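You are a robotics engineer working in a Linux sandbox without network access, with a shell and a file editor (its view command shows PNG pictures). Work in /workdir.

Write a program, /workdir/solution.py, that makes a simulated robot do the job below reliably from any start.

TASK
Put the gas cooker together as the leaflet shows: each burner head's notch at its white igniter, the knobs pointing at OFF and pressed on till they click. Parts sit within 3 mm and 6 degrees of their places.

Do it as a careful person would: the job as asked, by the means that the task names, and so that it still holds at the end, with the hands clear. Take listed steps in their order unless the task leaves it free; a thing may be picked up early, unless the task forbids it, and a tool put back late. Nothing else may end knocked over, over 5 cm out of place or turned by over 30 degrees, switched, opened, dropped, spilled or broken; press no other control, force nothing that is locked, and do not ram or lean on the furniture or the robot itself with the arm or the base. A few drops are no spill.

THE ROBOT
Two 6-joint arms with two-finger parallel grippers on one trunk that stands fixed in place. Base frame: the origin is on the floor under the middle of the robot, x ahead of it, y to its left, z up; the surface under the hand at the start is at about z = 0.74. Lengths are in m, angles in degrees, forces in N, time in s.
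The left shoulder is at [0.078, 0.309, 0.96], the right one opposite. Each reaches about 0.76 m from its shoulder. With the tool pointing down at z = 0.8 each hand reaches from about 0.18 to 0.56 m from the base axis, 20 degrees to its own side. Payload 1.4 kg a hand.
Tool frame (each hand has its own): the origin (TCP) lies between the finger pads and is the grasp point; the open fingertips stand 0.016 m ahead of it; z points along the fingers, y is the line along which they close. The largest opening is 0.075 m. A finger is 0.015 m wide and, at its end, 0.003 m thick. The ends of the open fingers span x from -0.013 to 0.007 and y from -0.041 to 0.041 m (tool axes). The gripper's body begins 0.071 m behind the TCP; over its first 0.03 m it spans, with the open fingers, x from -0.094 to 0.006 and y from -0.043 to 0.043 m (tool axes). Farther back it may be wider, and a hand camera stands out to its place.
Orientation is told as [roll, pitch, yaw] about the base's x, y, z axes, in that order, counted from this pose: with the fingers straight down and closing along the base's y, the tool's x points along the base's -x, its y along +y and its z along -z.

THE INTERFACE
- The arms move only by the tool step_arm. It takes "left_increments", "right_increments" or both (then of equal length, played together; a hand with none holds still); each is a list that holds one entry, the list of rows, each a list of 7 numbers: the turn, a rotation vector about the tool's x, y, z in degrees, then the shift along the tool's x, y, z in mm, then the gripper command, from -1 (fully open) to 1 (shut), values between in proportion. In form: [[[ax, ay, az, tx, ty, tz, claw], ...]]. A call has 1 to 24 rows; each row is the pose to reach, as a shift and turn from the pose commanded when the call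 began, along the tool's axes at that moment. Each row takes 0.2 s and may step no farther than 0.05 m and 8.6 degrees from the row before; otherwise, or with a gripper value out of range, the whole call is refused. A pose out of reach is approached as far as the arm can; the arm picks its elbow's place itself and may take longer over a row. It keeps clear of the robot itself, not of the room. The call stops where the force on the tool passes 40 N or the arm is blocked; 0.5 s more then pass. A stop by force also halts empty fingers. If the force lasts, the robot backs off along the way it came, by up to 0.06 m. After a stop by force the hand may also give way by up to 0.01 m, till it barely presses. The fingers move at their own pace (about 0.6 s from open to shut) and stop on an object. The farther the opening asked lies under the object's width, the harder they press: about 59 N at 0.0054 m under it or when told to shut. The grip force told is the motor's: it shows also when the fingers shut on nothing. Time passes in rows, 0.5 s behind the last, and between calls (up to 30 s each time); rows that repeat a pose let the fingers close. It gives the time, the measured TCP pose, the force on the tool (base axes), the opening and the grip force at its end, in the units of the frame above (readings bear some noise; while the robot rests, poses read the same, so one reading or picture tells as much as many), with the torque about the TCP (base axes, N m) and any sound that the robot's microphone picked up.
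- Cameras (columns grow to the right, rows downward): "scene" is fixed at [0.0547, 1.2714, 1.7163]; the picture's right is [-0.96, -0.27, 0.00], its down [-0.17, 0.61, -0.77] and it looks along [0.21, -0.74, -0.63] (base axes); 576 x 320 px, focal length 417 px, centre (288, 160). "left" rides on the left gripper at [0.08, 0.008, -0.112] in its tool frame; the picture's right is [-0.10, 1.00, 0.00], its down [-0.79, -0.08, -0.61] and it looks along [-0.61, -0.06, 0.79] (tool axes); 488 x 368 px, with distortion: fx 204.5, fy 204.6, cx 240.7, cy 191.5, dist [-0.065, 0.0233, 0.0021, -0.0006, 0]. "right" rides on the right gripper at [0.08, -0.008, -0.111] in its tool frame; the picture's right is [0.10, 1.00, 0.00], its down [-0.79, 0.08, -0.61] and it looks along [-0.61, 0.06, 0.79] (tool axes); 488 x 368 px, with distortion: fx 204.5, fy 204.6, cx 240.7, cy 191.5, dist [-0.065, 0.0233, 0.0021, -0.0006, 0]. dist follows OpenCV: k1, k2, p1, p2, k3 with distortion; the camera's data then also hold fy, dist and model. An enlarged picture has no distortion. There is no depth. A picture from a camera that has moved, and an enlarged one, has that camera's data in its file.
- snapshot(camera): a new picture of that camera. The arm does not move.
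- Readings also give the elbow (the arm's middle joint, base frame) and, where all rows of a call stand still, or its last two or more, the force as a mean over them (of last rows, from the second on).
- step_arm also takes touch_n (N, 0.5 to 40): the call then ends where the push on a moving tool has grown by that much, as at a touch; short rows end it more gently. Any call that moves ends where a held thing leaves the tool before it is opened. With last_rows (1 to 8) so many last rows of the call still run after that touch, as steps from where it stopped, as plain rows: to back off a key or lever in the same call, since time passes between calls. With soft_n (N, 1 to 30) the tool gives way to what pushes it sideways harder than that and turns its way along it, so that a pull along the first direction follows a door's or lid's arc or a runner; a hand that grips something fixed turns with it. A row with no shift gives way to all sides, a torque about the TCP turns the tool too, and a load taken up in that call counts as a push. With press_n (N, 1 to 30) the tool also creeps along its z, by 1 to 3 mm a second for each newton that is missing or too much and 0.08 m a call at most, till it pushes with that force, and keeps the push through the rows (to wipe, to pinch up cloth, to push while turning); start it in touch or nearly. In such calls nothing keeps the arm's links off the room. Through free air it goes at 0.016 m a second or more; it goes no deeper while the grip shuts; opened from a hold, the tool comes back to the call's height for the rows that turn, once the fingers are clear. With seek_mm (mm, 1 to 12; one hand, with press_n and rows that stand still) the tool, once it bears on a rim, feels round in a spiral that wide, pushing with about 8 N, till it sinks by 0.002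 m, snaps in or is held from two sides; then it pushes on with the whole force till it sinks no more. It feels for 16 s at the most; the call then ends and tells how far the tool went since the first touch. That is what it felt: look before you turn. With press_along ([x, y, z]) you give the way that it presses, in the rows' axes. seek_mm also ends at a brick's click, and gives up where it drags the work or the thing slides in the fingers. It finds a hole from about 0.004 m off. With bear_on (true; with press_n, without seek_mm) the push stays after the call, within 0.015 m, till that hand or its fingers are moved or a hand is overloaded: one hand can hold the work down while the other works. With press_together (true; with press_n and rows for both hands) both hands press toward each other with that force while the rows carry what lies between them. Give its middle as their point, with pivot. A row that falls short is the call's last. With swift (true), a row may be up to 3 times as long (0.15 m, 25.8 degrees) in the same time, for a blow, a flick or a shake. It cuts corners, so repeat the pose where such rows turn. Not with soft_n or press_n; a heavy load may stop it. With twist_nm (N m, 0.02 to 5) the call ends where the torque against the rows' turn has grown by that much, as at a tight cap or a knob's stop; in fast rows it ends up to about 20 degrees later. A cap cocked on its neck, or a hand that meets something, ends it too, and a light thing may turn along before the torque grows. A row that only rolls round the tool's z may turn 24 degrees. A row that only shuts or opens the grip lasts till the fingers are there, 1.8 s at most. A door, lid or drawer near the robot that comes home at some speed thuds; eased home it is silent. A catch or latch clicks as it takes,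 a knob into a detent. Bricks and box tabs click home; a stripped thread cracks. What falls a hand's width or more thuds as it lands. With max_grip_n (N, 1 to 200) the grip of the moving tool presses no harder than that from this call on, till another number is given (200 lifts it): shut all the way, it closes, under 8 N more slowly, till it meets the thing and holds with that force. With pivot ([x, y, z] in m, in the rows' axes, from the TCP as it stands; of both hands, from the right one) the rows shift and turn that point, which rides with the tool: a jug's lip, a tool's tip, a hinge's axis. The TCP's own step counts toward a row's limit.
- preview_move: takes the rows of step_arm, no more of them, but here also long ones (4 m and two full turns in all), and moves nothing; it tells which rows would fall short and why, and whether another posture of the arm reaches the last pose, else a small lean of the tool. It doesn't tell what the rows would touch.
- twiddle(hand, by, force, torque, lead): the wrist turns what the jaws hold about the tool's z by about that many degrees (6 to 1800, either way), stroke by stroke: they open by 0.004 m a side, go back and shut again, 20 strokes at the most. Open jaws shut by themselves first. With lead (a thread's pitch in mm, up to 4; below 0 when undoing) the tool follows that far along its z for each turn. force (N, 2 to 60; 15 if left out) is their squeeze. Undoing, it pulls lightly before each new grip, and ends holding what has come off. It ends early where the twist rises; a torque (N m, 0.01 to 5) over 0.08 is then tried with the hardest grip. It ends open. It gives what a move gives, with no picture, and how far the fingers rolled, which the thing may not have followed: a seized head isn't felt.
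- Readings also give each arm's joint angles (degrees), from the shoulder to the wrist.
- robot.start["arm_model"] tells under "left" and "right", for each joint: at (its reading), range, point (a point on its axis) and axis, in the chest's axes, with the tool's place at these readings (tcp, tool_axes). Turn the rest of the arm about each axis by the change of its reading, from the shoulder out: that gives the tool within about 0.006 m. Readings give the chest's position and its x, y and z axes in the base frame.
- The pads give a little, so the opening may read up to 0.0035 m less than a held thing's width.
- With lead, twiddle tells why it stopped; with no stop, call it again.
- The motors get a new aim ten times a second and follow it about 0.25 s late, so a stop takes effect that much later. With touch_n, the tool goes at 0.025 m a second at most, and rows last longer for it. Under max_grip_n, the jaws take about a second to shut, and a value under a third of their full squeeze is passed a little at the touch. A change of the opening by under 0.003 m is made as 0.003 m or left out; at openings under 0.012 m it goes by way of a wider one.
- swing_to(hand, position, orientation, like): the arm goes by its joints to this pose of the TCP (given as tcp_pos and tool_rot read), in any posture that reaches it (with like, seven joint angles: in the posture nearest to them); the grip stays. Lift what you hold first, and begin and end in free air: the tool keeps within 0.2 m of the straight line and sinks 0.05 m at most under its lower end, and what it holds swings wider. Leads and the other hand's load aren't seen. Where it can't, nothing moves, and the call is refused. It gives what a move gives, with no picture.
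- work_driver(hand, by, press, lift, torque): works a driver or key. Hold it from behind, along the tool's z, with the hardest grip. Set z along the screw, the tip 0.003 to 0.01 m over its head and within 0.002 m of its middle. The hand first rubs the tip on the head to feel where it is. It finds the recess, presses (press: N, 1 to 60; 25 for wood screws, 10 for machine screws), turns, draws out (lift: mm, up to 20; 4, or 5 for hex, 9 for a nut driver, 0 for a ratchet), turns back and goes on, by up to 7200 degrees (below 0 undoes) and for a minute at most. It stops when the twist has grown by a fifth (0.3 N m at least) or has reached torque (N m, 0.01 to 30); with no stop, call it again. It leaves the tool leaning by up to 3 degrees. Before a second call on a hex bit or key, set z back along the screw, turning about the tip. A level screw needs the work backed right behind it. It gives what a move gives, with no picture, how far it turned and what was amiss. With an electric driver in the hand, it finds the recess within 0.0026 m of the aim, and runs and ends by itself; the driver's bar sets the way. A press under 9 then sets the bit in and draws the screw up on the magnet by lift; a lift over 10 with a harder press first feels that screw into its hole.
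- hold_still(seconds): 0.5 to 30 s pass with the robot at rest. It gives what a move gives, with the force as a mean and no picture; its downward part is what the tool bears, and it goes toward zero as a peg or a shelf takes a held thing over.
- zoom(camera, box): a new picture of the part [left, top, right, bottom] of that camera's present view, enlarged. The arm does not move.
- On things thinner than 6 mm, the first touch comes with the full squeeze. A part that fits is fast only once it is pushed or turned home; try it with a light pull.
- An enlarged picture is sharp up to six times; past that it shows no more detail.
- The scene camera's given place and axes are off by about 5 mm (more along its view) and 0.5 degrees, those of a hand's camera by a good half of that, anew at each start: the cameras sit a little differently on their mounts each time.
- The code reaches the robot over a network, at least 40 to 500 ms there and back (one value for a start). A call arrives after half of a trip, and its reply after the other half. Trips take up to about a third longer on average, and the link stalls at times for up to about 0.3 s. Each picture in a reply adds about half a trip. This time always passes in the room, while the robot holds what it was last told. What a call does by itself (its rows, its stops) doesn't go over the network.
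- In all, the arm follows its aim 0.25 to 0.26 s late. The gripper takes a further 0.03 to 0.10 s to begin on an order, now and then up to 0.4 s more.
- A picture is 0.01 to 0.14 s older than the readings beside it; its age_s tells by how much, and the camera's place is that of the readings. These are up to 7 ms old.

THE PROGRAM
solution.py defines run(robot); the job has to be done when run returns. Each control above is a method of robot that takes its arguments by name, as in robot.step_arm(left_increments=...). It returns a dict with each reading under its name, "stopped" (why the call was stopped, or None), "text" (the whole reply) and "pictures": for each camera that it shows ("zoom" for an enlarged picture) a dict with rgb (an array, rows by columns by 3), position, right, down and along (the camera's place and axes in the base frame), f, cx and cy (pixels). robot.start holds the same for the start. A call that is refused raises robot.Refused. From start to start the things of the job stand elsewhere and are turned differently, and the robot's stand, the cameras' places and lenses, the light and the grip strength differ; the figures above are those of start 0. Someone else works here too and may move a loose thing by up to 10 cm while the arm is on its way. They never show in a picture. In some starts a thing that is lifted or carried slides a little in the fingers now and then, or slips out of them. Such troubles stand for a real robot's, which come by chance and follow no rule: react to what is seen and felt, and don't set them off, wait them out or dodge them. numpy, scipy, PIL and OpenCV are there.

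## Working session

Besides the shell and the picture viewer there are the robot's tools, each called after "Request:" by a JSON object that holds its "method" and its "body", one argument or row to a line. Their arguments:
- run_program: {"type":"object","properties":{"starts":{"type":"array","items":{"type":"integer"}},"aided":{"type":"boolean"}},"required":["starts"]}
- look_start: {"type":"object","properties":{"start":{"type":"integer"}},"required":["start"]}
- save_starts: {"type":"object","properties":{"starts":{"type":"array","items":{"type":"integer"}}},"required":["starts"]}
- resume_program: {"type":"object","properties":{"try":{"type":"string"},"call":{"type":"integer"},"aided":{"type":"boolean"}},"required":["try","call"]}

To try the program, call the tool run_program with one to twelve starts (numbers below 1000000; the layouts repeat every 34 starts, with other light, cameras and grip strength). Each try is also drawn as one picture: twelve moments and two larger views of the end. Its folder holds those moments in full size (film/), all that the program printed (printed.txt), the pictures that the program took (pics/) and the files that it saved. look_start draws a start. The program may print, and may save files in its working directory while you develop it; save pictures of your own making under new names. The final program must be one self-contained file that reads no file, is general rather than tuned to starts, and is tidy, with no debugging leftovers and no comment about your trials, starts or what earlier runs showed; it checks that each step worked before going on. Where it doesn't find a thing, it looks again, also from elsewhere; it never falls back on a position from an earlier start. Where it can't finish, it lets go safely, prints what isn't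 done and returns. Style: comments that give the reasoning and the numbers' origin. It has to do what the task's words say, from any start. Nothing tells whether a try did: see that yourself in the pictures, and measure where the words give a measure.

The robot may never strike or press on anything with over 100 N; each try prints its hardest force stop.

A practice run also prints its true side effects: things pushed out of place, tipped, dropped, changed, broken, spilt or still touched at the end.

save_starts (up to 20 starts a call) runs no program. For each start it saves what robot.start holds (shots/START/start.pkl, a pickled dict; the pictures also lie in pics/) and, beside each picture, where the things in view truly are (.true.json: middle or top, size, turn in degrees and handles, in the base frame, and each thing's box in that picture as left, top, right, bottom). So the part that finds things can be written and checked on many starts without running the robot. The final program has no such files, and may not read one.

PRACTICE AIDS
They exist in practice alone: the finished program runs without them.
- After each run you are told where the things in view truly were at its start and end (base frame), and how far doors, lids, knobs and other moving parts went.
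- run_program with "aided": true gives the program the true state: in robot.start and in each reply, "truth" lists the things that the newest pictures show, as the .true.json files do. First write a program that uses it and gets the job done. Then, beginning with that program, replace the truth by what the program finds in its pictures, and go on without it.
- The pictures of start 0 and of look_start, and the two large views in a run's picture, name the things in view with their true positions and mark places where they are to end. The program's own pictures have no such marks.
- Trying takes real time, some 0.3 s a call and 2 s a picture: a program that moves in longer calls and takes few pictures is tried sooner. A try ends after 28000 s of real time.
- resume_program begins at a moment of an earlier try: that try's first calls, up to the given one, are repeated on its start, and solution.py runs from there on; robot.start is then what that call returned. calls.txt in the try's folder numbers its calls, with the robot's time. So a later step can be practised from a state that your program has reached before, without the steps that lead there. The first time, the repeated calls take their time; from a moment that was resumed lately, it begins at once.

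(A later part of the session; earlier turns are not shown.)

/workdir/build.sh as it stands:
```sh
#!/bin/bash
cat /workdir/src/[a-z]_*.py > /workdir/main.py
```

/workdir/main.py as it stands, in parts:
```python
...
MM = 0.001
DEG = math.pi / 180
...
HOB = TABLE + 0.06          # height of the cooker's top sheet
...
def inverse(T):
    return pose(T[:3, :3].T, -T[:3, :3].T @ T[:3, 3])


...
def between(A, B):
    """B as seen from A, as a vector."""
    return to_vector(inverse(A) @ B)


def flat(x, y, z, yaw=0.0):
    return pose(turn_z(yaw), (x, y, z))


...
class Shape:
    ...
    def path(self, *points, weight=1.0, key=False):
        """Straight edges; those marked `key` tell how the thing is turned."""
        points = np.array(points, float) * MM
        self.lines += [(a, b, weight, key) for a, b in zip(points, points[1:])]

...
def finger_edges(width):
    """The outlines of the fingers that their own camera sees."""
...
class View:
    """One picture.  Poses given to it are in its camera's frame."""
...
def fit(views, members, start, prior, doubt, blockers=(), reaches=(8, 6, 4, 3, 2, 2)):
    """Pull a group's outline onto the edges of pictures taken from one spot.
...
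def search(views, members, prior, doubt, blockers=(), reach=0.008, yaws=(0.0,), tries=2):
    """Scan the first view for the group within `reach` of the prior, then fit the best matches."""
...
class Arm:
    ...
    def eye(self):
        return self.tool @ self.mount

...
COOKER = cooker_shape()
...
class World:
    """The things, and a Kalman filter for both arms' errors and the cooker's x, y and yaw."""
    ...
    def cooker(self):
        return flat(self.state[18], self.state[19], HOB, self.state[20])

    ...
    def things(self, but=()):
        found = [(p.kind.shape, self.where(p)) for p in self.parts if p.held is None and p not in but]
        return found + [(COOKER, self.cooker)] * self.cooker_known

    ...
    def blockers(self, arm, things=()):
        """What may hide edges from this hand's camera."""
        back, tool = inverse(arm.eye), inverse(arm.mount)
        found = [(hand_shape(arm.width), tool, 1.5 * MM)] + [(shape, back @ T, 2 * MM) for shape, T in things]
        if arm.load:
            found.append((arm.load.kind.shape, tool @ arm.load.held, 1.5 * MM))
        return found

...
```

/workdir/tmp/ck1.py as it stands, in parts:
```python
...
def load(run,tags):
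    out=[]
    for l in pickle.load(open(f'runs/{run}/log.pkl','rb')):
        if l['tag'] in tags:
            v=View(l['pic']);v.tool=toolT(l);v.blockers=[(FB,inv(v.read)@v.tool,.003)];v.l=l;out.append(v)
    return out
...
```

```bash
cd /workdir; cat src/e_kinds.py src/f_world.py src/g_plan.py
```

```text
# ---------------------------------------------------------------- the parts

HEADINGS = 36                                           # grasps are tried every 10 degrees
ANY = range(HEADINGS)


class Grasp:
    """The tool's pose in the part's frame, and the way the fingers come off it.

    span, opening: the fingers' width on the part and on the way to it;
    steps: the headings at which it can be used; fits: whether it is firm enough to put the part on."""

    def __init__(self, place, back, cost, span, opening, steps=ANY, fits=True):
        self.place, self.back, self.cost, self.steps, self.fits = place, back, cost, steps, fits
        self.span, self.opening = span, opening

    def turned(self, step):
        Z = flat(0, 0, 0, step * 2 * math.pi / HEADINGS)
        return Grasp(Z @ self.place, Z[:3, :3] @ self.back, self.cost, self.span, self.opening)

    def tool(self, part_place, off=0.0):
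        return part_place @ shifted(self.place, off * self.back)


def side_grasps(depth, span, opening, steps=ANY, along=0, fits=True):
    """The pads upright, the fingertips reaching down to `depth` (mm over the part's foot).

    Leaning about the closing line leaves the part level; leaning out adds to the arm's reach, and
    leaning in keeps the camera off the robot's platform."""
    grasps = []
    for lean in (-25, -12, 0, 12, 24, 34):
        R = hand_down(0, lean * DEG)
        pad = R @ (0.25 + 4.5 * np.clip(lean / 30, -1, 1), 0, 16)   # where the fingertip is deepest
        lowest = min((R @ (x, 0, z))[2] for x, z, _ in FINGER[:2])
        place = pose(R, np.array([along - pad[0], 0, depth - lowest]) * MM)
        grasps.append(Grasp(place, UP, 0.3 * (lean / 30) ** 2, span * MM, opening * MM, steps, fits))
    return grasps


def wall_grasps(slope=35, radius=60.5, depth=7):
    """The tray's wall between the pads, the fingers sloping as it does."""
    grasps = []
    sloped = hand_down(0, slope * DEG)
    for roll in (-90, 90):
        for lean in (-12, 0, 12):
            R = sloped @ turn_z(roll * DEG) @ turn_y(-lean * DEG)
            tip = np.array([-radius, 0, depth + abs(lean) / 12]) * MM
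            grasps.append(Grasp(pose(R, tip - R @ (0, 0, TIP[2])), -sloped[:, 2], abs(lean) / 60, 3 * MM, 13 * MM))
    return grasps


class Kind:
    """What holds for all parts of one sort; lengths are given in mm.

    folds: how many turns about its axis look alike, 0 for a round part;
    seated: the height of its foot over the top sheet when it is home, `yaw` its turn there;
    entry, hover: how far above that it begins to go on, and is clear of everything at its seat."""

    def __init__(self, name, shape, radius, height, folds, seated, entry, hover, grasps, yaw=0):
        self.name, self.shape, self.folds, self.grasps, self.yaw = name, shape, folds, grasps, yaw * DEG
        self.radius, self.height, self.seated, self.entry, self.hover = (
            v * MM for v in (radius, height, seated, entry, hover))
        self.members = [(shape, np.eye(4))]
        self.turns = range(0, HEADINGS, HEADINGS // folds if folds else 1)
        rim = [turn_z(a) @ (self.radius, 0, 0) for a in np.arange(0, 360, 20) * DEG]
        self.points = np.array([p * k + z * UP for p in rim for k, z in ((1, 0), (0.5, 0), (1, self.height))])


OFF_NOTCH = [k for k in ANY if 4 <= k % 18 <= 14]       # no finger within 40 degrees of the notch
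ARMS = range(0, HEADINGS, HEADINGS // 4)
TRAY = Kind("tray", tray_shape(), 68, 14, 0, 0, 6, 45, wall_grasps())
LARGE_HEAD = Kind("large head", head_shape(28.5, 18.83, 5.18, 14.4), 28.5, 26, 1, 6.75, 13.5, 38,
                  side_grasps(13, 56, 70, OFF_NOTCH))
SMALL_HEAD = Kind("small head", head_shape(22.5, 13.85, 4.1, 10.4), 22.5, 26, 1, 6.75, 13.5, 38,
                  side_grasps(13, 44, 58, OFF_NOTCH))
RING = Kind("flame ring", ring_shape(), 28.5, 15, 0, 26.75, 6, 30, side_grasps(6, 56, 70))
LARGE_CAP = Kind("large cap", cap_shape(29.5), 29.5, 14, 0, 36.75, 5, 30, side_grasps(4, 59, 72))
SMALL_CAP = Kind("small cap", cap_shape(23.5), 23.5, 14, 0, 27.75, 5, 30, side_grasps(4, 47, 60))
SUPPORT = Kind("pan support", support_shape(), 78, 59, 4, 0, 14, 60,
               side_grasps(45, 3, 22, ARMS, -54) + side_grasps(45, 3, 22, ARMS, 54), yaw=45)
KNOB = Kind("knob", knob_shape(), 18, 21, 1, 3, 11.5, 35,
            side_grasps(10.5, 11, 25, (9, 27)) + side_grasps(3, 35, 48, fits=False))

# The leaflet's steps in their order; within a step the order is free.
STEPS = ([(TRAY, LARGE), (TRAY, SMALL)], [(LARGE_HEAD, LARGE), (SMALL_HEAD, SMALL)], [(RING, LARGE)],
         [(LARGE_CAP, LARGE), (SMALL_CAP, SMALL)], [(SUPPORT, LARGE), (SUPPORT, SMALL)],
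         [(KNOB, SPINDLES[0]), (KNOB, SPINDLES[1])])
WANTED = [kind for step in STEPS for kind, _ in step]
KINDS = list(dict.fromkeys(WANTED))


class Part:
    def __init__(self, kind, place):
        self.kind = kind
        self.place = place                              # in the room, while it lies loose
        self.seat = None                                # in the cooker's frame, once it is on
        self.held = None                                # in the tool's frame, while it is carried


# ---------------------------------------------------------------- what is where

COOKER = cooker_shape()


def fixed_shapes():
    """The table and the robot's own platform and mast."""
    s = Shape()
    s.box((-500, -1500, 0), (1500, 1500, TABLE / MM))
    body = Shape()
    body.box((-200, -420, 885), (125, 420, 925))
    body.box((-200, -80, 925), (60, 80, 1600))
    return s, body


TABLE_TOP, BODY = fixed_shapes()
LEAFLET = Shape()                                       # room left for the leaflet that leans behind the cooker
LEAFLET.solid([(x, y, z) for x in (-290, 290) for y, z in ((165, -60), (450, -60), (270, 220), (450, 220))])


class World:
    """The things, and a Kalman filter for both arms' errors and the cooker's x, y and yaw."""

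    def __init__(self, robot):
        self.state = np.zeros(21)
        arm_doubt = [*np.array([1, 2, 2.5, 3, 1, 1.5]) * DEG, 3 * MM, 3 * MM, 3 * MM]
        self.covariance = np.diag(np.array(2 * arm_doubt + [0.1, 0.1, 0.3]) ** 2)
        self.arms = Arm(robot, "left", self.state[:9]), Arm(robot, "right", self.state[9:18])
        self.cooker_known = False
        self.parts = []
        self.ground = None                              # lines round the part of the table that is known to be there

    @property
    def cooker(self):
        return flat(self.state[18], self.state[19], HOB, self.state[20])

    def where(self, part):
        return part.place if part.seat is None else self.cooker @ part.seat

    def note_ground(self):
        """Wherever things stand, and between them, there is table."""
        corners = [(x * HALF_X * MM, y * HALF_Y * MM, 0) for x in (-1, 1) for y in (-1, 1)]
        points = [carried(self.cooker, corners)] + [carried(p.place, p.kind.points) for p in self.parts]
        self.ground = ConvexHull(np.vstack(points)[:, :2]).equations

    def assembly(self, but=None):
        """The cooker with the parts that are on it."""
        return [(COOKER, np.eye(4))] + [(p.kind.shape, p.seat) for p in self.parts if p.seat is not None and p is not but]

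    def things(self, but=()):
        found = [(p.kind.shape, self.where(p)) for p in self.parts if p.held is None and p not in but]
        return found + [(COOKER, self.cooker)] * self.cooker_known

    def obstacles(self, but=()):
        found = self.things(but) + [(BODY, np.eye(4))]
        if self.cooker_known:
            C = self.cooker
            found.append((LEAFLET, C if C[:3, 1] @ C[:3, 3] > HOB * C[2, 1] else C @ flat(0, 0, 0, math.pi)))
        return [(shape, inverse(T)) for shape, T in found]

    def blockers(self, arm, things=()):
        """What may hide edges from this hand's camera."""
        back, tool = inverse(arm.eye), inverse(arm.mount)
        found = [(hand_shape(arm.width), tool, 1.5 * MM)] + [(shape, back @ T, 2 * MM) for shape, T in things]
        if arm.load:
            found.append((arm.load.kind.shape, tool @ arm.load.held, 1.5 * MM))
        return found

    def learn(self, arm, seen, level=None):
        """Correct the arm's errors by a sighting of the cooker, or of a part that lies at `level`."""
        covariance = 4 * seen.covariance                # neighbouring edge points err alike
        if level is not None:
            covariance += np.diag([0.05, 0.05, 0, 0, 0, 0.5]) ** 2

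        def miss():
            return between(arm.eye, (self.cooker if level is None else level) @ inverse(seen.place))

        residual, rate = miss(), np.zeros((6, len(self.state)))
        for i in range(len(self.state)):
            self.state[i] += 1e-5
            rate[:, i] = (residual - miss()) * 1e5
            self.state[i] -= 1e-5
        R, p = seen.place[:3, :3], seen.place[:3, 3]
        spread = np.block([[R, np.cross(p, R.T).T], [0 * R, R]])
        # The joints' sag, which the filter leaves out, amounts to about 1 mm and 0.35 degrees.
        noise = spread @ covariance @ spread.T + np.diag([MM] * 3 + [0.35 * DEG] * 3) ** 2
        total = rate @ self.covariance @ rate.T + noise
        if residual @ np.linalg.solve(total, residual) > 50:
            return False
        gain = self.covariance @ rate.T @ np.linalg.inv(total)
        self.state += gain @ residual
        self.covariance -= gain @ rate @ self.covariance
        return True

    def doubt(self, arm):
        """How far the camera's direction may still be off."""
        first = 9 * self.arms.index(arm)
        pitch = self.covariance[first + 1:first + 4, first + 1:first + 4].sum()
        return math.sqrt(pitch + self.covariance[first + 4, first + 4] + (0.5 * DEG) ** 2)


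def clearance(points, obstacles):
    """The least distance of each set of points (the last two axes) from the obstacles."""
    every = points.reshape(-1, 3)
    gaps = np.full(len(every), 1.0)
    for shape, back in obstacles:
        gaps = np.minimum(gaps, shape.gaps(carried(back, every)))
    return gaps.reshape(points.shape[:-1]).min(-1)


# ---------------------------------------------------------------- choosing hand, grasp and way

class Plan:
    """Take the part with this arm and grasp to `seat` on the cooker, or else to `spot` on the table."""

    def __init__(self, cost, arm=None, grasp=None, seat=None, spot=None):
        self.cost, self.arm, self.grasp, self.seat, self.spot = cost, arm, grasp, seat, spot


def strain(q):
    """What a posture costs: little in mid range, about 1 where a joint nears its end."""
    _, _, elbow, pitch, yaw, roll = q / DEG
    return (max(0, (50 - elbow) / 25) ** 2 + 0.5 * max(0, (abs(pitch) - 72) / 12) ** 2
            + (yaw / 70) ** 2 + 0.5 * (roll / 100) ** 4)


def grasp_costs(arm, kind, place, obstacles, turns=(0,), rise=0.0):
    """The cost of each heading and grasp of a part at `place`; infinite where the hand cannot get to it."""
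    costs = np.full((HEADINGS, len(kind.grasps)), np.inf)
    if np.linalg.norm(place[:3, 3] - arm.foot) > 0.85:
        return costs
    near = [(shape, back) for shape, back in obstacles if shape.gaps(carried(back, [place[:3, 3]]))[0] < 0.3]
    for v, grasp in enumerate(kind.grasps):
        steps, tools = [], []
        for step in {(k + t) % HEADINGS for k in grasp.steps for t in turns}:
            turned = grasp.turned(step)
            T, above = turned.tool(place), turned.tool(place, 0.03)
            postures = [arm.joints(P, 2 * DEG) for P in (T, above, raised(T, rise))]
            if all(q is not None for q in postures):
                costs[step, v] = grasp.cost + max(map(strain, postures))
                steps.append(step)
                tools += [T, above]
        if steps:
            hand = hand_points(grasp.opening)
            gaps = clearance(np.array([carried(T, hand) for T in tools]), near).reshape(-1, 2).min(1)
            costs[steps, v] += np.where(gaps < 2.5 * MM, np.inf, 2 * np.maximum(0, 1.5 - gaps / (8 * MM)) ** 2)
    return costs


def allowed(kind, fitting):
    """0 for the headings and grasps that may be used, infinite for the others."""
    return np.array([[0 if k in g.steps and (g.fits or not fitting) else np.inf for g in kind.grasps] for k in ANY])


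def free_spots(world, part, movers, fitters):
    """Some free places on the table that lie well for an arm that has the part and one that can put it on."""
    spots = grid(0.7, 0.02) + (0.4, 0.15, TABLE)
    spots = spots[(spots[:, :2] @ world.ground[:, :2].T + world.ground[:, 2]).max(1) < -part.kind.radius]
    room = np.full(len(spots), 0.05)
    for shape, back in world.obstacles(but=[part]):
        if shape is not BODY:
            room = np.minimum(room, shape.gaps(carried(back, spots + 8 * MM * UP)) - part.kind.radius)
    for other in world.parts:
        if other is not part and other.seat is None:
            distance = np.linalg.norm(spots - other.place[:3, 3], axis=1)
            room = np.minimum(room, distance - other.kind.radius - part.kind.radius)

    def stretch(arms):                                  # an arm works best 0.3 to 0.42 m from its foot
        return np.min([np.maximum(0, np.abs(np.linalg.norm((spots - a.foot)[:, :2], axis=1) - 0.36) - 0.06)
                       for a in arms], axis=0)

    score = (stretch(movers) + stretch(fitters) + 2 * np.maximum(0, 0.28 - spots[:, 0]) - 2 * room
             + 0.1 * np.linalg.norm(spots - part.place[:3, 3], axis=1))
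    score[room < 12 * MM] = np.inf
    chosen = []
    while len(chosen) < 6 and np.isfinite(score.min()):
        chosen.append(spots[np.argmin(score)])
        score[np.linalg.norm(spots - chosen[-1], axis=1) < 0.05] = np.inf
    return chosen


def make_plan(world, part, seat, shunned=()):
    """The cheapest way to bring the part to its seat, if need be by way of the table.

    `shunned` are (arm, tool pose) of grasps that have failed; grasps near them cost more."""
    kind = part.kind
    place = world.where(part)
    under = [p for p in world.parts if p.seat is not None and p.kind is not SUPPORT]
    around = world.obstacles(but=[part])
    take, give = {}, {}
    for arm in world.arms:
        take[arm] = grasp_costs(arm, kind, place, world.obstacles(but=[part] + under))
        for step, v in zip(*np.nonzero(np.isfinite(take[arm]))):
            for bad_arm, T in shunned:
                way = between(T, kind.grasps[v].turned(step).tool(place))
                take[arm][step, v] += 3 * (bad_arm is arm and np.linalg.norm(way[3:]) < 16 * DEG)
        costs = grasp_costs(arm, kind, world.cooker @ seat, world.obstacles(but=[part] + under), kind.turns, kind.hover)
        give[arm] = np.array([np.roll(costs, -t, 0) for t in kind.turns]) + allowed(kind, True)

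    best = Plan(np.inf)
    for arm in world.arms:
        total = take[arm] + give[arm]
        t, step, v = np.unravel_index(np.argmin(total), total.shape)
        if total[t, step, v] < best.cost:
            best = Plan(total[t, step, v], arm, kind.grasps[v].turned(step),
                        seat=seat @ flat(0, 0, 0, kind.turns[t] * 2 * math.pi / HEADINGS))
    detour = 2.0                                        # what putting it down on the way costs
    movers = [arm for arm in world.arms if np.isfinite(take[arm].min())]
    fitters = [arm for arm in world.arms if give[arm].min() < min(g.min() for g in give.values()) + 0.5]
    if best.cost < detour + 0.5 or not movers or not fitters:
        return best
    for spot in free_spots(world, part, movers, fitters):
        there = {arm: grasp_costs(arm, kind, pose(position=spot), around, ANY) for arm in {*movers, *fitters}}
        for yaw in ANY:
            onward = min((np.roll(there[arm], -yaw, 0) + give[arm]).min() for arm in fitters)
            for arm in movers:
                total = take[arm] + np.roll(there[arm], -yaw, 0) + onward + detour
                step, v = np.unravel_index(np.argmin(total), total.shape)
                if total[step, v] < best.cost:
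                    best = Plan(total[step, v], arm, kind.grasps[v].turned(step),
                                spot=flat(*spot, yaw * 2 * math.pi / HEADINGS))
    return best


def find_way(world, arm, goal):
    """Joint angles from here to the goal: up, across as low as is safe, and down."""
    start = arm.tool
    points = hand_points(max(arm.width, arm.opening))
    if arm.load:
        points = np.vstack([points, carried(arm.load.held, arm.load.kind.points)])
    obstacles = world.obstacles() + [(TABLE_TOP, np.eye(4))]
    end = arm.joints(goal)
    if end is None:
        raise Trouble("out of reach")

    def climb(T, height):
        return [arm.joints_near(raised(T, z)) for z in np.arange(height - T[2, 3], 1e-4, -0.02)[::-1]]

    ways = []
    for height in np.arange(min(start[2, 3], goal[2, 3]), 1.03, 0.015):
        up, down = [arm.q] + climb(start, height), climb(goal, height)[::-1] + [end]
        count = 2 + int(np.abs(down[0] - up[-1]).max() / (2.5 * DEG))
        across = list(np.linspace(up[-1], down[0], count))
        gap = clearance(np.array([carried(arm.tool_at(q), points) for q in across]), obstacles).min()
        ways.append((gap, up[1:] + across[1:] + down[1:]))
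        if gap > 18 * MM:
            break
    gap, way = max(ways, key=lambda w: w[0])
    if gap < 3 * MM:
        raise Trouble("no clear way")
    return way
```

View /workdir/start0/pics/000_scene.png

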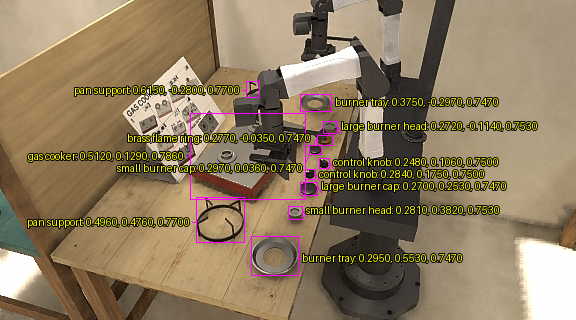

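View /workdir/start0/pics/000_left.png

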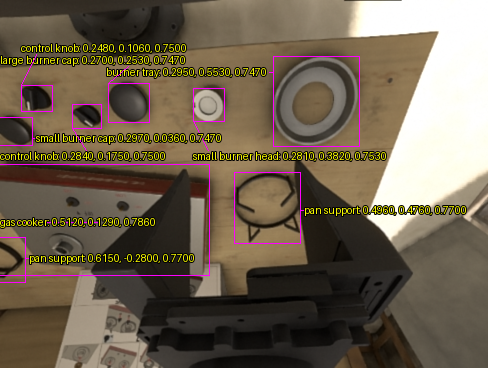

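```bash
cd /workdir; cat tmp/plan.py tmp/lay.py tmp/show.py mont.py; ls shots | tr '\n' ' '; ls shots/2 shots/2/pics; cat shots/2/pics/000_scene.true.json | head -c 2500
```

```text
import sys,pickle,time;sys.path[:0]=['/workdir','/workdir/tmp']
from main import *
from lay import things,cooker
NAMES={'burner tray':TRAY,'large burner head':LARGE_HEAD,'small burner head':SMALL_HEAD,'brass flame ring':RING,'large burner cap':LARGE_CAP,'small burner cap':SMALL_CAP,'pan support':SUPPORT,'control knob':KNOB}
class Rb: pass
def fill(w,T):
    C=cooker(T);w.state[18:]=C[0,3],C[1,3],yaw_of(C);w.cooker_known=True
    w.parts=[Part(NAMES[t['name']],flat(*t['centre'][:2],TABLE,t['yaw']*DEG+NAMES[t['name']].yaw)) for t in T if t['name'] in NAMES]
    w.note_ground()
def desc(w,p,plan):
    if not np.isfinite(plan.cost): return 'NONE'
    g=plan.grasp;a=plan.arm;q0=a.joints(g.tool(w.where(p)));q1=a.joints(g.tool(plan.spot if plan.seat is None else w.cooker@plan.seat))
    return '%s%.1f%s l%d e%d/%d r%d/%d'%(a.name[0].upper(),plan.cost,'*' if plan.seat is None else '',math.acos(-g.place[2,2])/DEG+.5,q0[2]/DEG,q1[2]/DEG,q0[5]/DEG,q1[5]/DEG)
if __name__=='__main__':
  for s in map(int,sys.argv[1:]):
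    r=Rb();r.start=pickle.load(open(f'shots/{s}/start.pkl','rb'));w=World(r);fill(w,things(s));t0=time.time();out=[]
    for step in STEPS:
        for kind,at in sorted(step,key=lambda j:-carried(w.cooker,[j[1][0]*MM,0,0])[1]):
            p=max([p for p in w.parts if p.kind is kind and p.seat is None],key=lambda p:p.place[1,3])
            seat=flat(at[0]*MM,at[1]*MM,kind.seated,kind.yaw);o=[]
            for _ in range(4):
                plan=make_plan(w,p,seat);o.append(desc(w,p,plan))
                if plan.spot is None: break
                p.place=plan.spot
            p.seat=seat
            if len(o)>1 or plan.cost>1.8: out.append(kind.name+': '+' > '.join(o))
    print(s,'%.0fs'%(time.time()-t0),' | '.join(out),flush=True)
import sys,json,glob;sys.path.insert(0,'/workdir')
from main import *
def things(s):
    out=[]
    for f in sorted(glob.glob(f'/workdir/shots/{s}/pics/*.true.json')):
        for t in json.load(open(f))['things']:
            if not any(t['name']==u['name'] and np.allclose(t['centre'],u['centre'],atol=.004) for u in out): out.append(t)
    return out
def cooker(T):
    c=[t for t in T if t['name']=='gas cooker'][0];return flat(*c['centre'][:2],HOB,c['yaw']*DEG)@flat(-.015,0,0)
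if __name__=='__main__':
    np.set_printoptions(precision=3,suppress=True,linewidth=200)
    im=np.full((5*230,7*220,3),255,'u1');LF=[];Y=[]
    for s in range(34):
        T=things(s);C=cooker(T);sg=1 if C[0,1]>0 else -1
        o=np.array([s%7*220,s//7*230]);px=lambda p:tuple(int(v) for v in o+[(.85-p[1])*150,(1.1-p[0])*190+10])
        px=lambda p:tuple(int(v) for v in o+[(.85-p[1])*150,(1.2-p[0])*150+20])
        cv2.putText(im,'%d (%d)'%(s,len(T)),tuple(int(v) for v in o+[2,14]),0,.45,(0,0,0))
        for t in T:
            p=t['centre']
            if 'cooker' in t['name']:
                P=flat(*p,t['yaw']*DEG);a,b=np.array(t['size'][:2])/2
                cv2.polylines(im,[np.array([px(x) for x in carried(P,[(a,b,0),(-a,b,0),(-a,-b,0),(a,-b,0)])])],True,(0,0,200))
                if 'leaf' in t['name']: LF.append([*(carried(inverse(C),p)[:2]*sg),(t['yaw']-yaw_of(C)/DEG+90)%180-90,*t['size']])
            else:
                cv2.circle(im,px(p),int(t['size'][0]*75+.5),(0,0,0) if 'supp' in t['name'] else (0,140,0),1)
                Y.append([*(carried(inverse(C),p)[:2]*sg),*p[:2]])
                if p[0]<.235: print(s,t['name'],p[:2],end='; ')
        for y in(.3,-.3): cv2.circle(im,px((.06,y)),3,(200,0,0),-1)
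    print();print(np.min(LF,0),np.max(LF,0),len(LF));print(np.min(Y,0),np.max(Y,0))
    cv2.imwrite('tmp/m.png',im)
import sys; sys.path[:0]=['/workdir','/workdir/tmp']
import pickle,cv2
from mont import mont
L=pickle.load(open(f'runs/{sys.argv[1]}/log.pkl','rb'))
tags=sys.argv[2].split(',');n=int(sys.argv[3]) if len(sys.argv)>3 else 12
ims=[l['pic']['rgb'][...,::-1] for l in L if l['tag'] in tags and (len(sys.argv)>4 or 'dist' not in l['pic'])]
print(len(ims));mont(ims[:n],'tmp/m.png',4 if n>6 else 3)
import sys, cv2, numpy as np
def mont(files, out, cols=3, scale=1.0, label=True):
    ims=[]
    for f in files:
        im=cv2.imread(f) if isinstance(f,str) else f
        if scale!=1: im=cv2.resize(im,None,fx=scale,fy=scale,interpolation=cv2.INTER_CUBIC if scale>1 else cv2.INTER_AREA)
        im=im.copy()
        if label and isinstance(f,str): cv2.putText(im,f.split('/')[-1][:-4],(3,12),cv2.FONT_HERSHEY_SIMPLEX,0.45,(0,255,255),1)
        ims.append(im)
    h=max(i.shape[0] for i in ims); w=max(i.shape[1] for i in ims)
    rows=(len(ims)+cols-1)//cols
    M=np.zeros((rows*h,cols*w,3),np.uint8)
    for k,im in enumerate(ims):
        r,c=divmod(k,cols); M[r*h:r*h+im.shape[0],c*w:c*w+im.shape[1]]=im
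    cv2.imwrite(out,M)
if __name__=='__main__':
    mont(sys.argv[4:],sys.argv[1],int(sys.argv[2]),float(sys.argv[3]))
0 1 10 11 12 13 14 15 16 17 18 19 2 20 21 22 23 24 25 26 27 28 29 3 30 31 32 33 4 5 6 7 8 9 shots/2:
pics
start.pkl

shots/2/pics:
000_left.json
000_left.png
000_left.true.json
000_right.json
000_right.png
000_right.true.json
000_scene.json
000_scene.png
000_scene.true.json
{"time_s": 0.0, "things": [{"name": "gas cooker", "centre": [0.559, 0.215, 0.786], "size": [0.422, 0.25, 0.093], "yaw": -91.0, "tilt": 0, "foot_top_z": [0.74, 0.833], "box": [198, 82, 359, 210]}, {"name": "burner tray", "centre": [0.386, 0.592, 0.747], "size": [0.136, 0.136, 0.014], "yaw": 164.0, "tilt": 0, "foot_top_z": [0.74, 0.754], "box": [129, 99, 174, 134]}, {"name": "large burner head", "centre": [0.31, -0.032, 0.753], "size": [0.057, 0.057, 0.026], "yaw": 10.0, "tilt": 0, "foot_top_z": [0.74, 0.766]}, {"name": "brass flame ring", "centre": [0.325, 0.053, 0.747], "size": [0.058, 0.058, 0.015], "yaw": 177.0, "tilt": 0, "foot_top_z": [0.74, 0.755], "box": [247, 240, 266, 258]}, {"name": "large burner cap", "centre": [0.366, 0.431, 0.747], "size": [0.059, 0.059, 0.014], "yaw": 173.0, "tilt": 0, "foot_top_z": [0.74, 0.754], "box": [169, 142, 190, 160]}, {"name": "pan support", "centre": [0.596, 0.623, 0.77], "size": [0.146, 0.146, 0.06], "yaw": 95.0, "tilt": 0, "foot_top_z": [0.74, 0.8], "box": [172, 48, 223, 96]}, {"name": "burner tray", "centre": [0.449, -0.191, 0.747], "size": [0.136, 0.136, 0.014], "yaw": -144.0, "tilt": 0, "foot_top_z": [0.74, 0.754], "box": [338, 251, 395, 306]}, {"name": "small burner head", "centre": [0.335, 0.324, 0.753], "size": [0.045, 0.045, 0.026], "yaw": 102.0, "tilt": 0, "foot_top_z": [0.74, 0.766], "box": [185, 169, 203, 186]}, {"name": "small burner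 cap", "centre": [0.354, 0.132, 0.747], "size": [0.047, 0.047, 0.014], "yaw": -100.0, "tilt": 0, "foot_top_z": [0.74, 0.754], "box": [237, 210, 255, 227]}, {"name": "pan support", "centre": [0.674, -0.151, 0.77], "size": [0.146, 0.146, 0.06], "yaw": 50.0, "tilt": 0, "foot_top_z": [0.74, 0.8], "box": [379, 179, 439, 235]}, {"name": "control knob", "centre": [0.348, 0.202, 0.75], "size": [0.036, 0.034, 0.021], "yaw": 95.0, "tilt": 0, "foot_top_z": [0.74, 0.761], "box": [221, 197, 234, 211]}, {"name": "control knob", "centre": [0.374, 0.259, 0.75], "size": [0.036, 0.034, 0.021], "yaw": 179.0, "tilt": 0, "foot_top_z": [0.74, 0.761], "box": [214, 178, 227, 192]}]}
```

```bash
cd /workdir; cat > tmp/t1.py <<'E'
import sys,pickle,time;sys.path[:0]=['/workdir','/workdir/tmp']
from main import *
from lay import things,cooker
np.set_printoptions(precision=2,suppress=True,linewidth=200)
class Rb: pass
for s in range(0,34):
    r=Rb();r.start=pickle.load(open(f'shots/{s}/start.pkl','rb'));w=World(r);C=cooker(things(s));o=[]
    for arm in w.arms:
        T=inverse(arm.mount);m=[(finger_edges(arm.width),np.eye(4))]
        seen=fit([arm.lens],m,T,T,[3*MM]*3+[.4*DEG]*3,(),(12,10,8,6,4,3,2,2))
        d=between(T,seen.place);o.append('%.2f %s %s'%(seen.quality,(d[:3]/MM).round(1),(d[3:]/DEG).round(1)))
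        arm.mount=inverse(seen.place)
    for name in('scene','left'):
        t0=time.time()
        v=View(r.start['pictures'][name]);eye=v.told if name=='scene' else w.arms[0].eye
        P=inverse(eye)@flat(.52,.15,HOB)
        a=.015 if name=='scene' else .06
        seen=search([v],[(COOKER,np.eye(4))],P,[.05,.05,.01,a,a,.1],[] if name=='scene' else w.blockers(w.arms[0]),.2,np.arange(0,360,6)*DEG,8)
        d=between(C,eye@seen.place);o.append('%.2f %s %.0f %.1fs'%(seen.quality,(d[:3]/MM).round(0),d[5]/DEG,time.time()-t0))
    print(s,' | '.join(o),flush=True)
E
./build.sh; python tmp/t1.py
```

```text
0 0.87 [ 2.6  0.2 -5.8] [ 0.2  0.1 -0.1] | 0.89 [-1.7 -0.4  2.1] [-0.1  0.1  0.1] | 0.40 [ -6. -14.   1.] -1 0.6s | 0.61 [ 9. -4.  8.] -2 0.7s
1 0.93 [-1.9 -2.6  3.3] [ 0.2  0.1 -0.1] | 0.84 [-2.2 -0.   3. ] [-0.1  0.1  0.1] | 0.53 [ 6. 10.  1.] -1 0.6s | 0.49 [19.  4.  5.] -1 0.8s
2 0.87 [ 1.  -0.3 -4. ] [-0.1  0.2  0. ] | 0.89 [-3.8  0.   1.2] [ 0.2  0.  -0.1] | 0.51 [ 2. -6. -2.] -0 0.8s | 0.24 [164. 117.   0.] 174 0.7s
3 0.84 [ 0.2 -0.8 -3.4] [ 0.2  0.2 -0.1] | 0.80 [-0.5  4.3  2.7] [-0.2  0.   0.1] | 0.33 [ -70. -174.   -1.] -176 0.6s | 0.61 [ 2. -3. -2.] -2 0.7s
4 0.89 [ 1.6  0.6 -2.8] [ 0.1  0.2 -0.1] | 0.94 [ 0.8 -2.8 -2.8] [0.  0.2 0.1] | 0.50 [14.  5.  5.] 1 0.6s | 0.54 [ -1. -11.  -7.] 3 0.7s
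5 0.84 [ 4.2  0.8 -6.9] [ 0.1  0.1 -0.1] | 0.91 [ 0.1  0.9 -3.7] [0.1 0.1 0. ] | 0.54 [-4.  2.  0.] -1 0.6s | 0.55 [11.  7. -6.] 2 0.8s
6 0.86 [-2.6  0.7 -0.7] [ 0.2  0.  -0.1] | 0.88 [-1.6  3.1  0.3] [-0.1  0.1  0. ] | 0.36 [-20.  -5.  -1.] 1 0.6s | 0.24 [ 215. -148.    3.] -121 0.7s
7 0.85 [ 0.4 -0.8 -5.4] [ 0.1  0.1 -0.1] | 0.85 [-0.1 -0.5 -3.1] [ 0.1 -0.  -0. ] | 0.40 [16.  1. -2.] 1 0.8s | 0.57 [22. -6.  1.] -0 0.7s
8 0.95 [-5.2  1.3 -0.2] [ 0.1  0.1 -0.1] | 0.90 [-0.5 -0.8 -1.3] [-0.1  0.1  0.1] | 0.64 [12. -7.  2.] 0 0.7s | 0.56 [ 14. -19.   2.] 2 0.7s
9 0.92 [-3.8 -3.1 -0.8] [ 0.1  0.1 -0.1] | 0.85 [0.9 4.5 0.8] [ 0.3  0.1 -0.2] | 0.50 [10.  6. -2.] -1 0.8s | 0.54 [-14.  -3.  -9.] -2 0.9s
10 0.86 [ 3.7  0.8 -6.5] [ 0.   0.1 -0. ] | 0.89 [-4.9 -0.1  3.2] [-0.   0.1  0.1] | 0.63 [  6. -15.  -1.] -1 0.8s | 0.59 [  3. -13.   2.] -2 0.8s
11 0.86 [ 0.6 -0.4 -2.1] [ 0.2  0.1 -0.1] | 0.86 [ 1.2  1.  -3.6] [0.  0.1 0. ] | 0.53 [1. 3. 1.] -1 0.6s | 0.59 [ 5. 11. -7.] 2 0.9s
12 0.92 [-1.7 -2.  -2.1] [-0.   0.2  0. ] | 0.95 [ 0.9 -0.8  0.6] [ 0.1  0.2 -0. ] | 0.53 [-6.  4.  2.] -0 0.6s | 0.57 [3. 1. 2.] -3 1.0s
13 0.88 [-1.1 -0.9 -3.8] [-0.   0.1  0. ] | 0.88 [-2.1  0.6  0.3] [ 0.2 -0.  -0.1] | 0.31 [14. 12. -1.] -0 0.6s | 0.30 [-157.  -39.   -1.] 20 0.6s
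14 0.87 [-3.5  2.  -1.2] [-0.1  0.2  0. ] | 0.86 [-2.3 -1.2  0.3] [ 0.1  0.1 -0. ] | 0.59 [ -8. -14.  -4.] -1 0.7s | 0.60 [5. 6. 3.] 1 0.7s
15 0.90 [ 2.1  2.5 -4.6] [-0.1  0.1  0. ] | 0.90 [ 1.7 -0.2 -4.2] [-0.   0.2  0. ] | 0.33 [ 5. -3.  2.] 2 0.5s | 0.26 [220.  77.   1.] -94 0.5s
16 0.85 [-2.1  0.3 -1.8] [ 0.3  0.1 -0.2] | 0.87 [-2.3 -3.  -1. ] [ 0.3 -0.  -0.1] | 0.63 [ 9. -7. -1.] -0 0.6s | 0.48 [ 22. -25.  -4.] -2 0.6s
17 0.93 [-7.2 -3.1  4.1] [ 0.2  0.1 -0.1] | 0.94 [-5.   0.7 -2.3] [0.1 0.1 0. ] | 0.60 [-0. -8. -2.] 0 0.6s | 0.29 [  45. -105.    1.] -93 0.6s
18 0.89 [-1.2 -1.1 -2.9] [ 0.   0.1 -0. ] | 0.90 [-2.6  1.8 -3.6] [ 0.1  0.  -0.1] | 0.47 [ 4. -5. -1.] -0 0.5s | 0.49 [-8. -6. -0.] -1 0.6s
19 0.89 [ 2.  -2.5 -1.5] [ 0.1  0.1 -0. ] | 0.91 [-1.4 -2.9  3.8] [ 0.1  0.1 -0. ] | 0.30 [ -2. 247.   1.] 47 0.5s | 0.33 [21. 99. -1.] -88 0.6s
20 0.90 [-0.2 -0.9 -4.5] [ 0.2  0.1 -0.2] | 0.92 [ 1.9  0.1 -0.2] [ 0.1  0.  -0. ] | 0.49 [ 9. 15.  0.] 1 0.5s | 0.55 [10. -1. -1.] 1 0.8s
21 0.83 [-0.5  0.6 -4.3] [-0.1  0.1  0. ] | 0.88 [ 1.8 -1.1 -3.8] [ 0.2 -0.1 -0.1] | 0.51 [16. -0.  1.] -1 0.7s | 0.25 [229. 159.   2.] 112 0.6s
22 0.87 [ 1.9 -1.  -5.3] [-0.2  0.1  0.1] | 0.87 [-1.4  0.8  1.5] [-0.   0.1  0.1] | 0.61 [ 3. -5. -2.] -1 0.6s | 0.55 [-10. -12.  -2.] 0 1.0s
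23 0.95 [ 0.4  2.1 -0.4] [ 0.2  0.1 -0.1] | 0.91 [-8.1 -3.2  1.7] [-0.1  0.1  0.2] | 0.55 [-5.  2.  0.] 1 0.6s | 0.48 [  8. -13.  -6.] 1 0.9s
24 0.89 [ 2.3  2.  -1.5] [-0.1  0.2  0.1] | 0.89 [-3.1 -1.   2.5] [ 0.2  0.1 -0.1] | 0.52 [10.  1.  1.] 0 0.6s | 0.41 [130. 158.   0.] -119 1.5s
25 0.86 [ 0.8 -0.6 -1. ] [ 0.1  0.1 -0.1] | 0.91 [-2.2  1.8 -0.4] [ 0.2 -0.  -0.1] | 0.40 [33.  6. -1.] 1 0.5s | 0.28 [-214.  -56.    1.] 89 0.6s
26 0.86 [ 0.8  0.8 -7.3] [ 0.2  0.2 -0.1] | 0.87 [-5.3  0.1  3.1] [ 0.2  0.1 -0. ] | 0.28 [-45. 178.   1.] -115 0.5s | 0.57 [-15.   5.  -8.] 4 0.7s
27 0.87 [ 2.2 -3.4 -3.3] [ 0.1  0.1 -0.1] | 0.87 [ 4.1  1.1 -1.3] [ 0.1  0.2 -0.1] | 0.58 [ 4. -3. -2.] -0 0.5s | 0.51 [ 3. -3. -2.] -1 1.0s
28 0.90 [-1.   0.4 -0.3] [-0.   0.1 -0. ] | 0.77 [-0.2 -0.3 -0. ] [0.  0.1 0. ] | 0.54 [19.  1.  4.] -1 0.6s | 0.60 [-4. -5. -1.] -1 1.7s
29 0.91 [-3.3 -2.5 -0.9] [ 0.2  0.1 -0.1] | 0.87 [ 1.7 -3.8 -1.4] [ 0.1  0.1 -0. ] | 0.45 [ 1. -1.  1.] -1 0.6s | 0.47 [ 3. -3. -3.] -5 0.7s
30 0.94 [-1.8  0.8 -2.6] [0.  0.1 0. ] | 0.87 [2.  2.  0.1] [0.  0.2 0. ] | 0.32 [10.  5. -2.] -1 0.5s | 0.53 [1. 3. 2.] 2 0.6s
31 0.92 [-2.1 -0.7  0.6] [-0.1  0.  -0. ] | 0.87 [-0.5 -1.1  1.4] [ 0.1  0.  -0. ] | 0.61 [-15.  -5.   4.] 0 0.6s | 0.54 [-10.  -6.  -4.] 0 0.6s
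32 0.87 [-1.4 -0.  -1.3] [ 0.1  0.  -0. ] | 0.94 [-3.1  1.3 -0.1] [ 0. -0.  0.] | 0.48 [11.  8. -1.] 1 0.5s | 0.48 [13. 14. -0.] -3 0.8s
33 0.91 [-4.9  0.5  3.6] [ 0.3  0.1 -0.2] | 0.90 [-5.5 -1.7  0.9] [0.  0.1 0.1] | 0.38 [-3.  9. -1.] -2 0.5s | 0.59 [-5. 11.  0.] 4 0.6s
```

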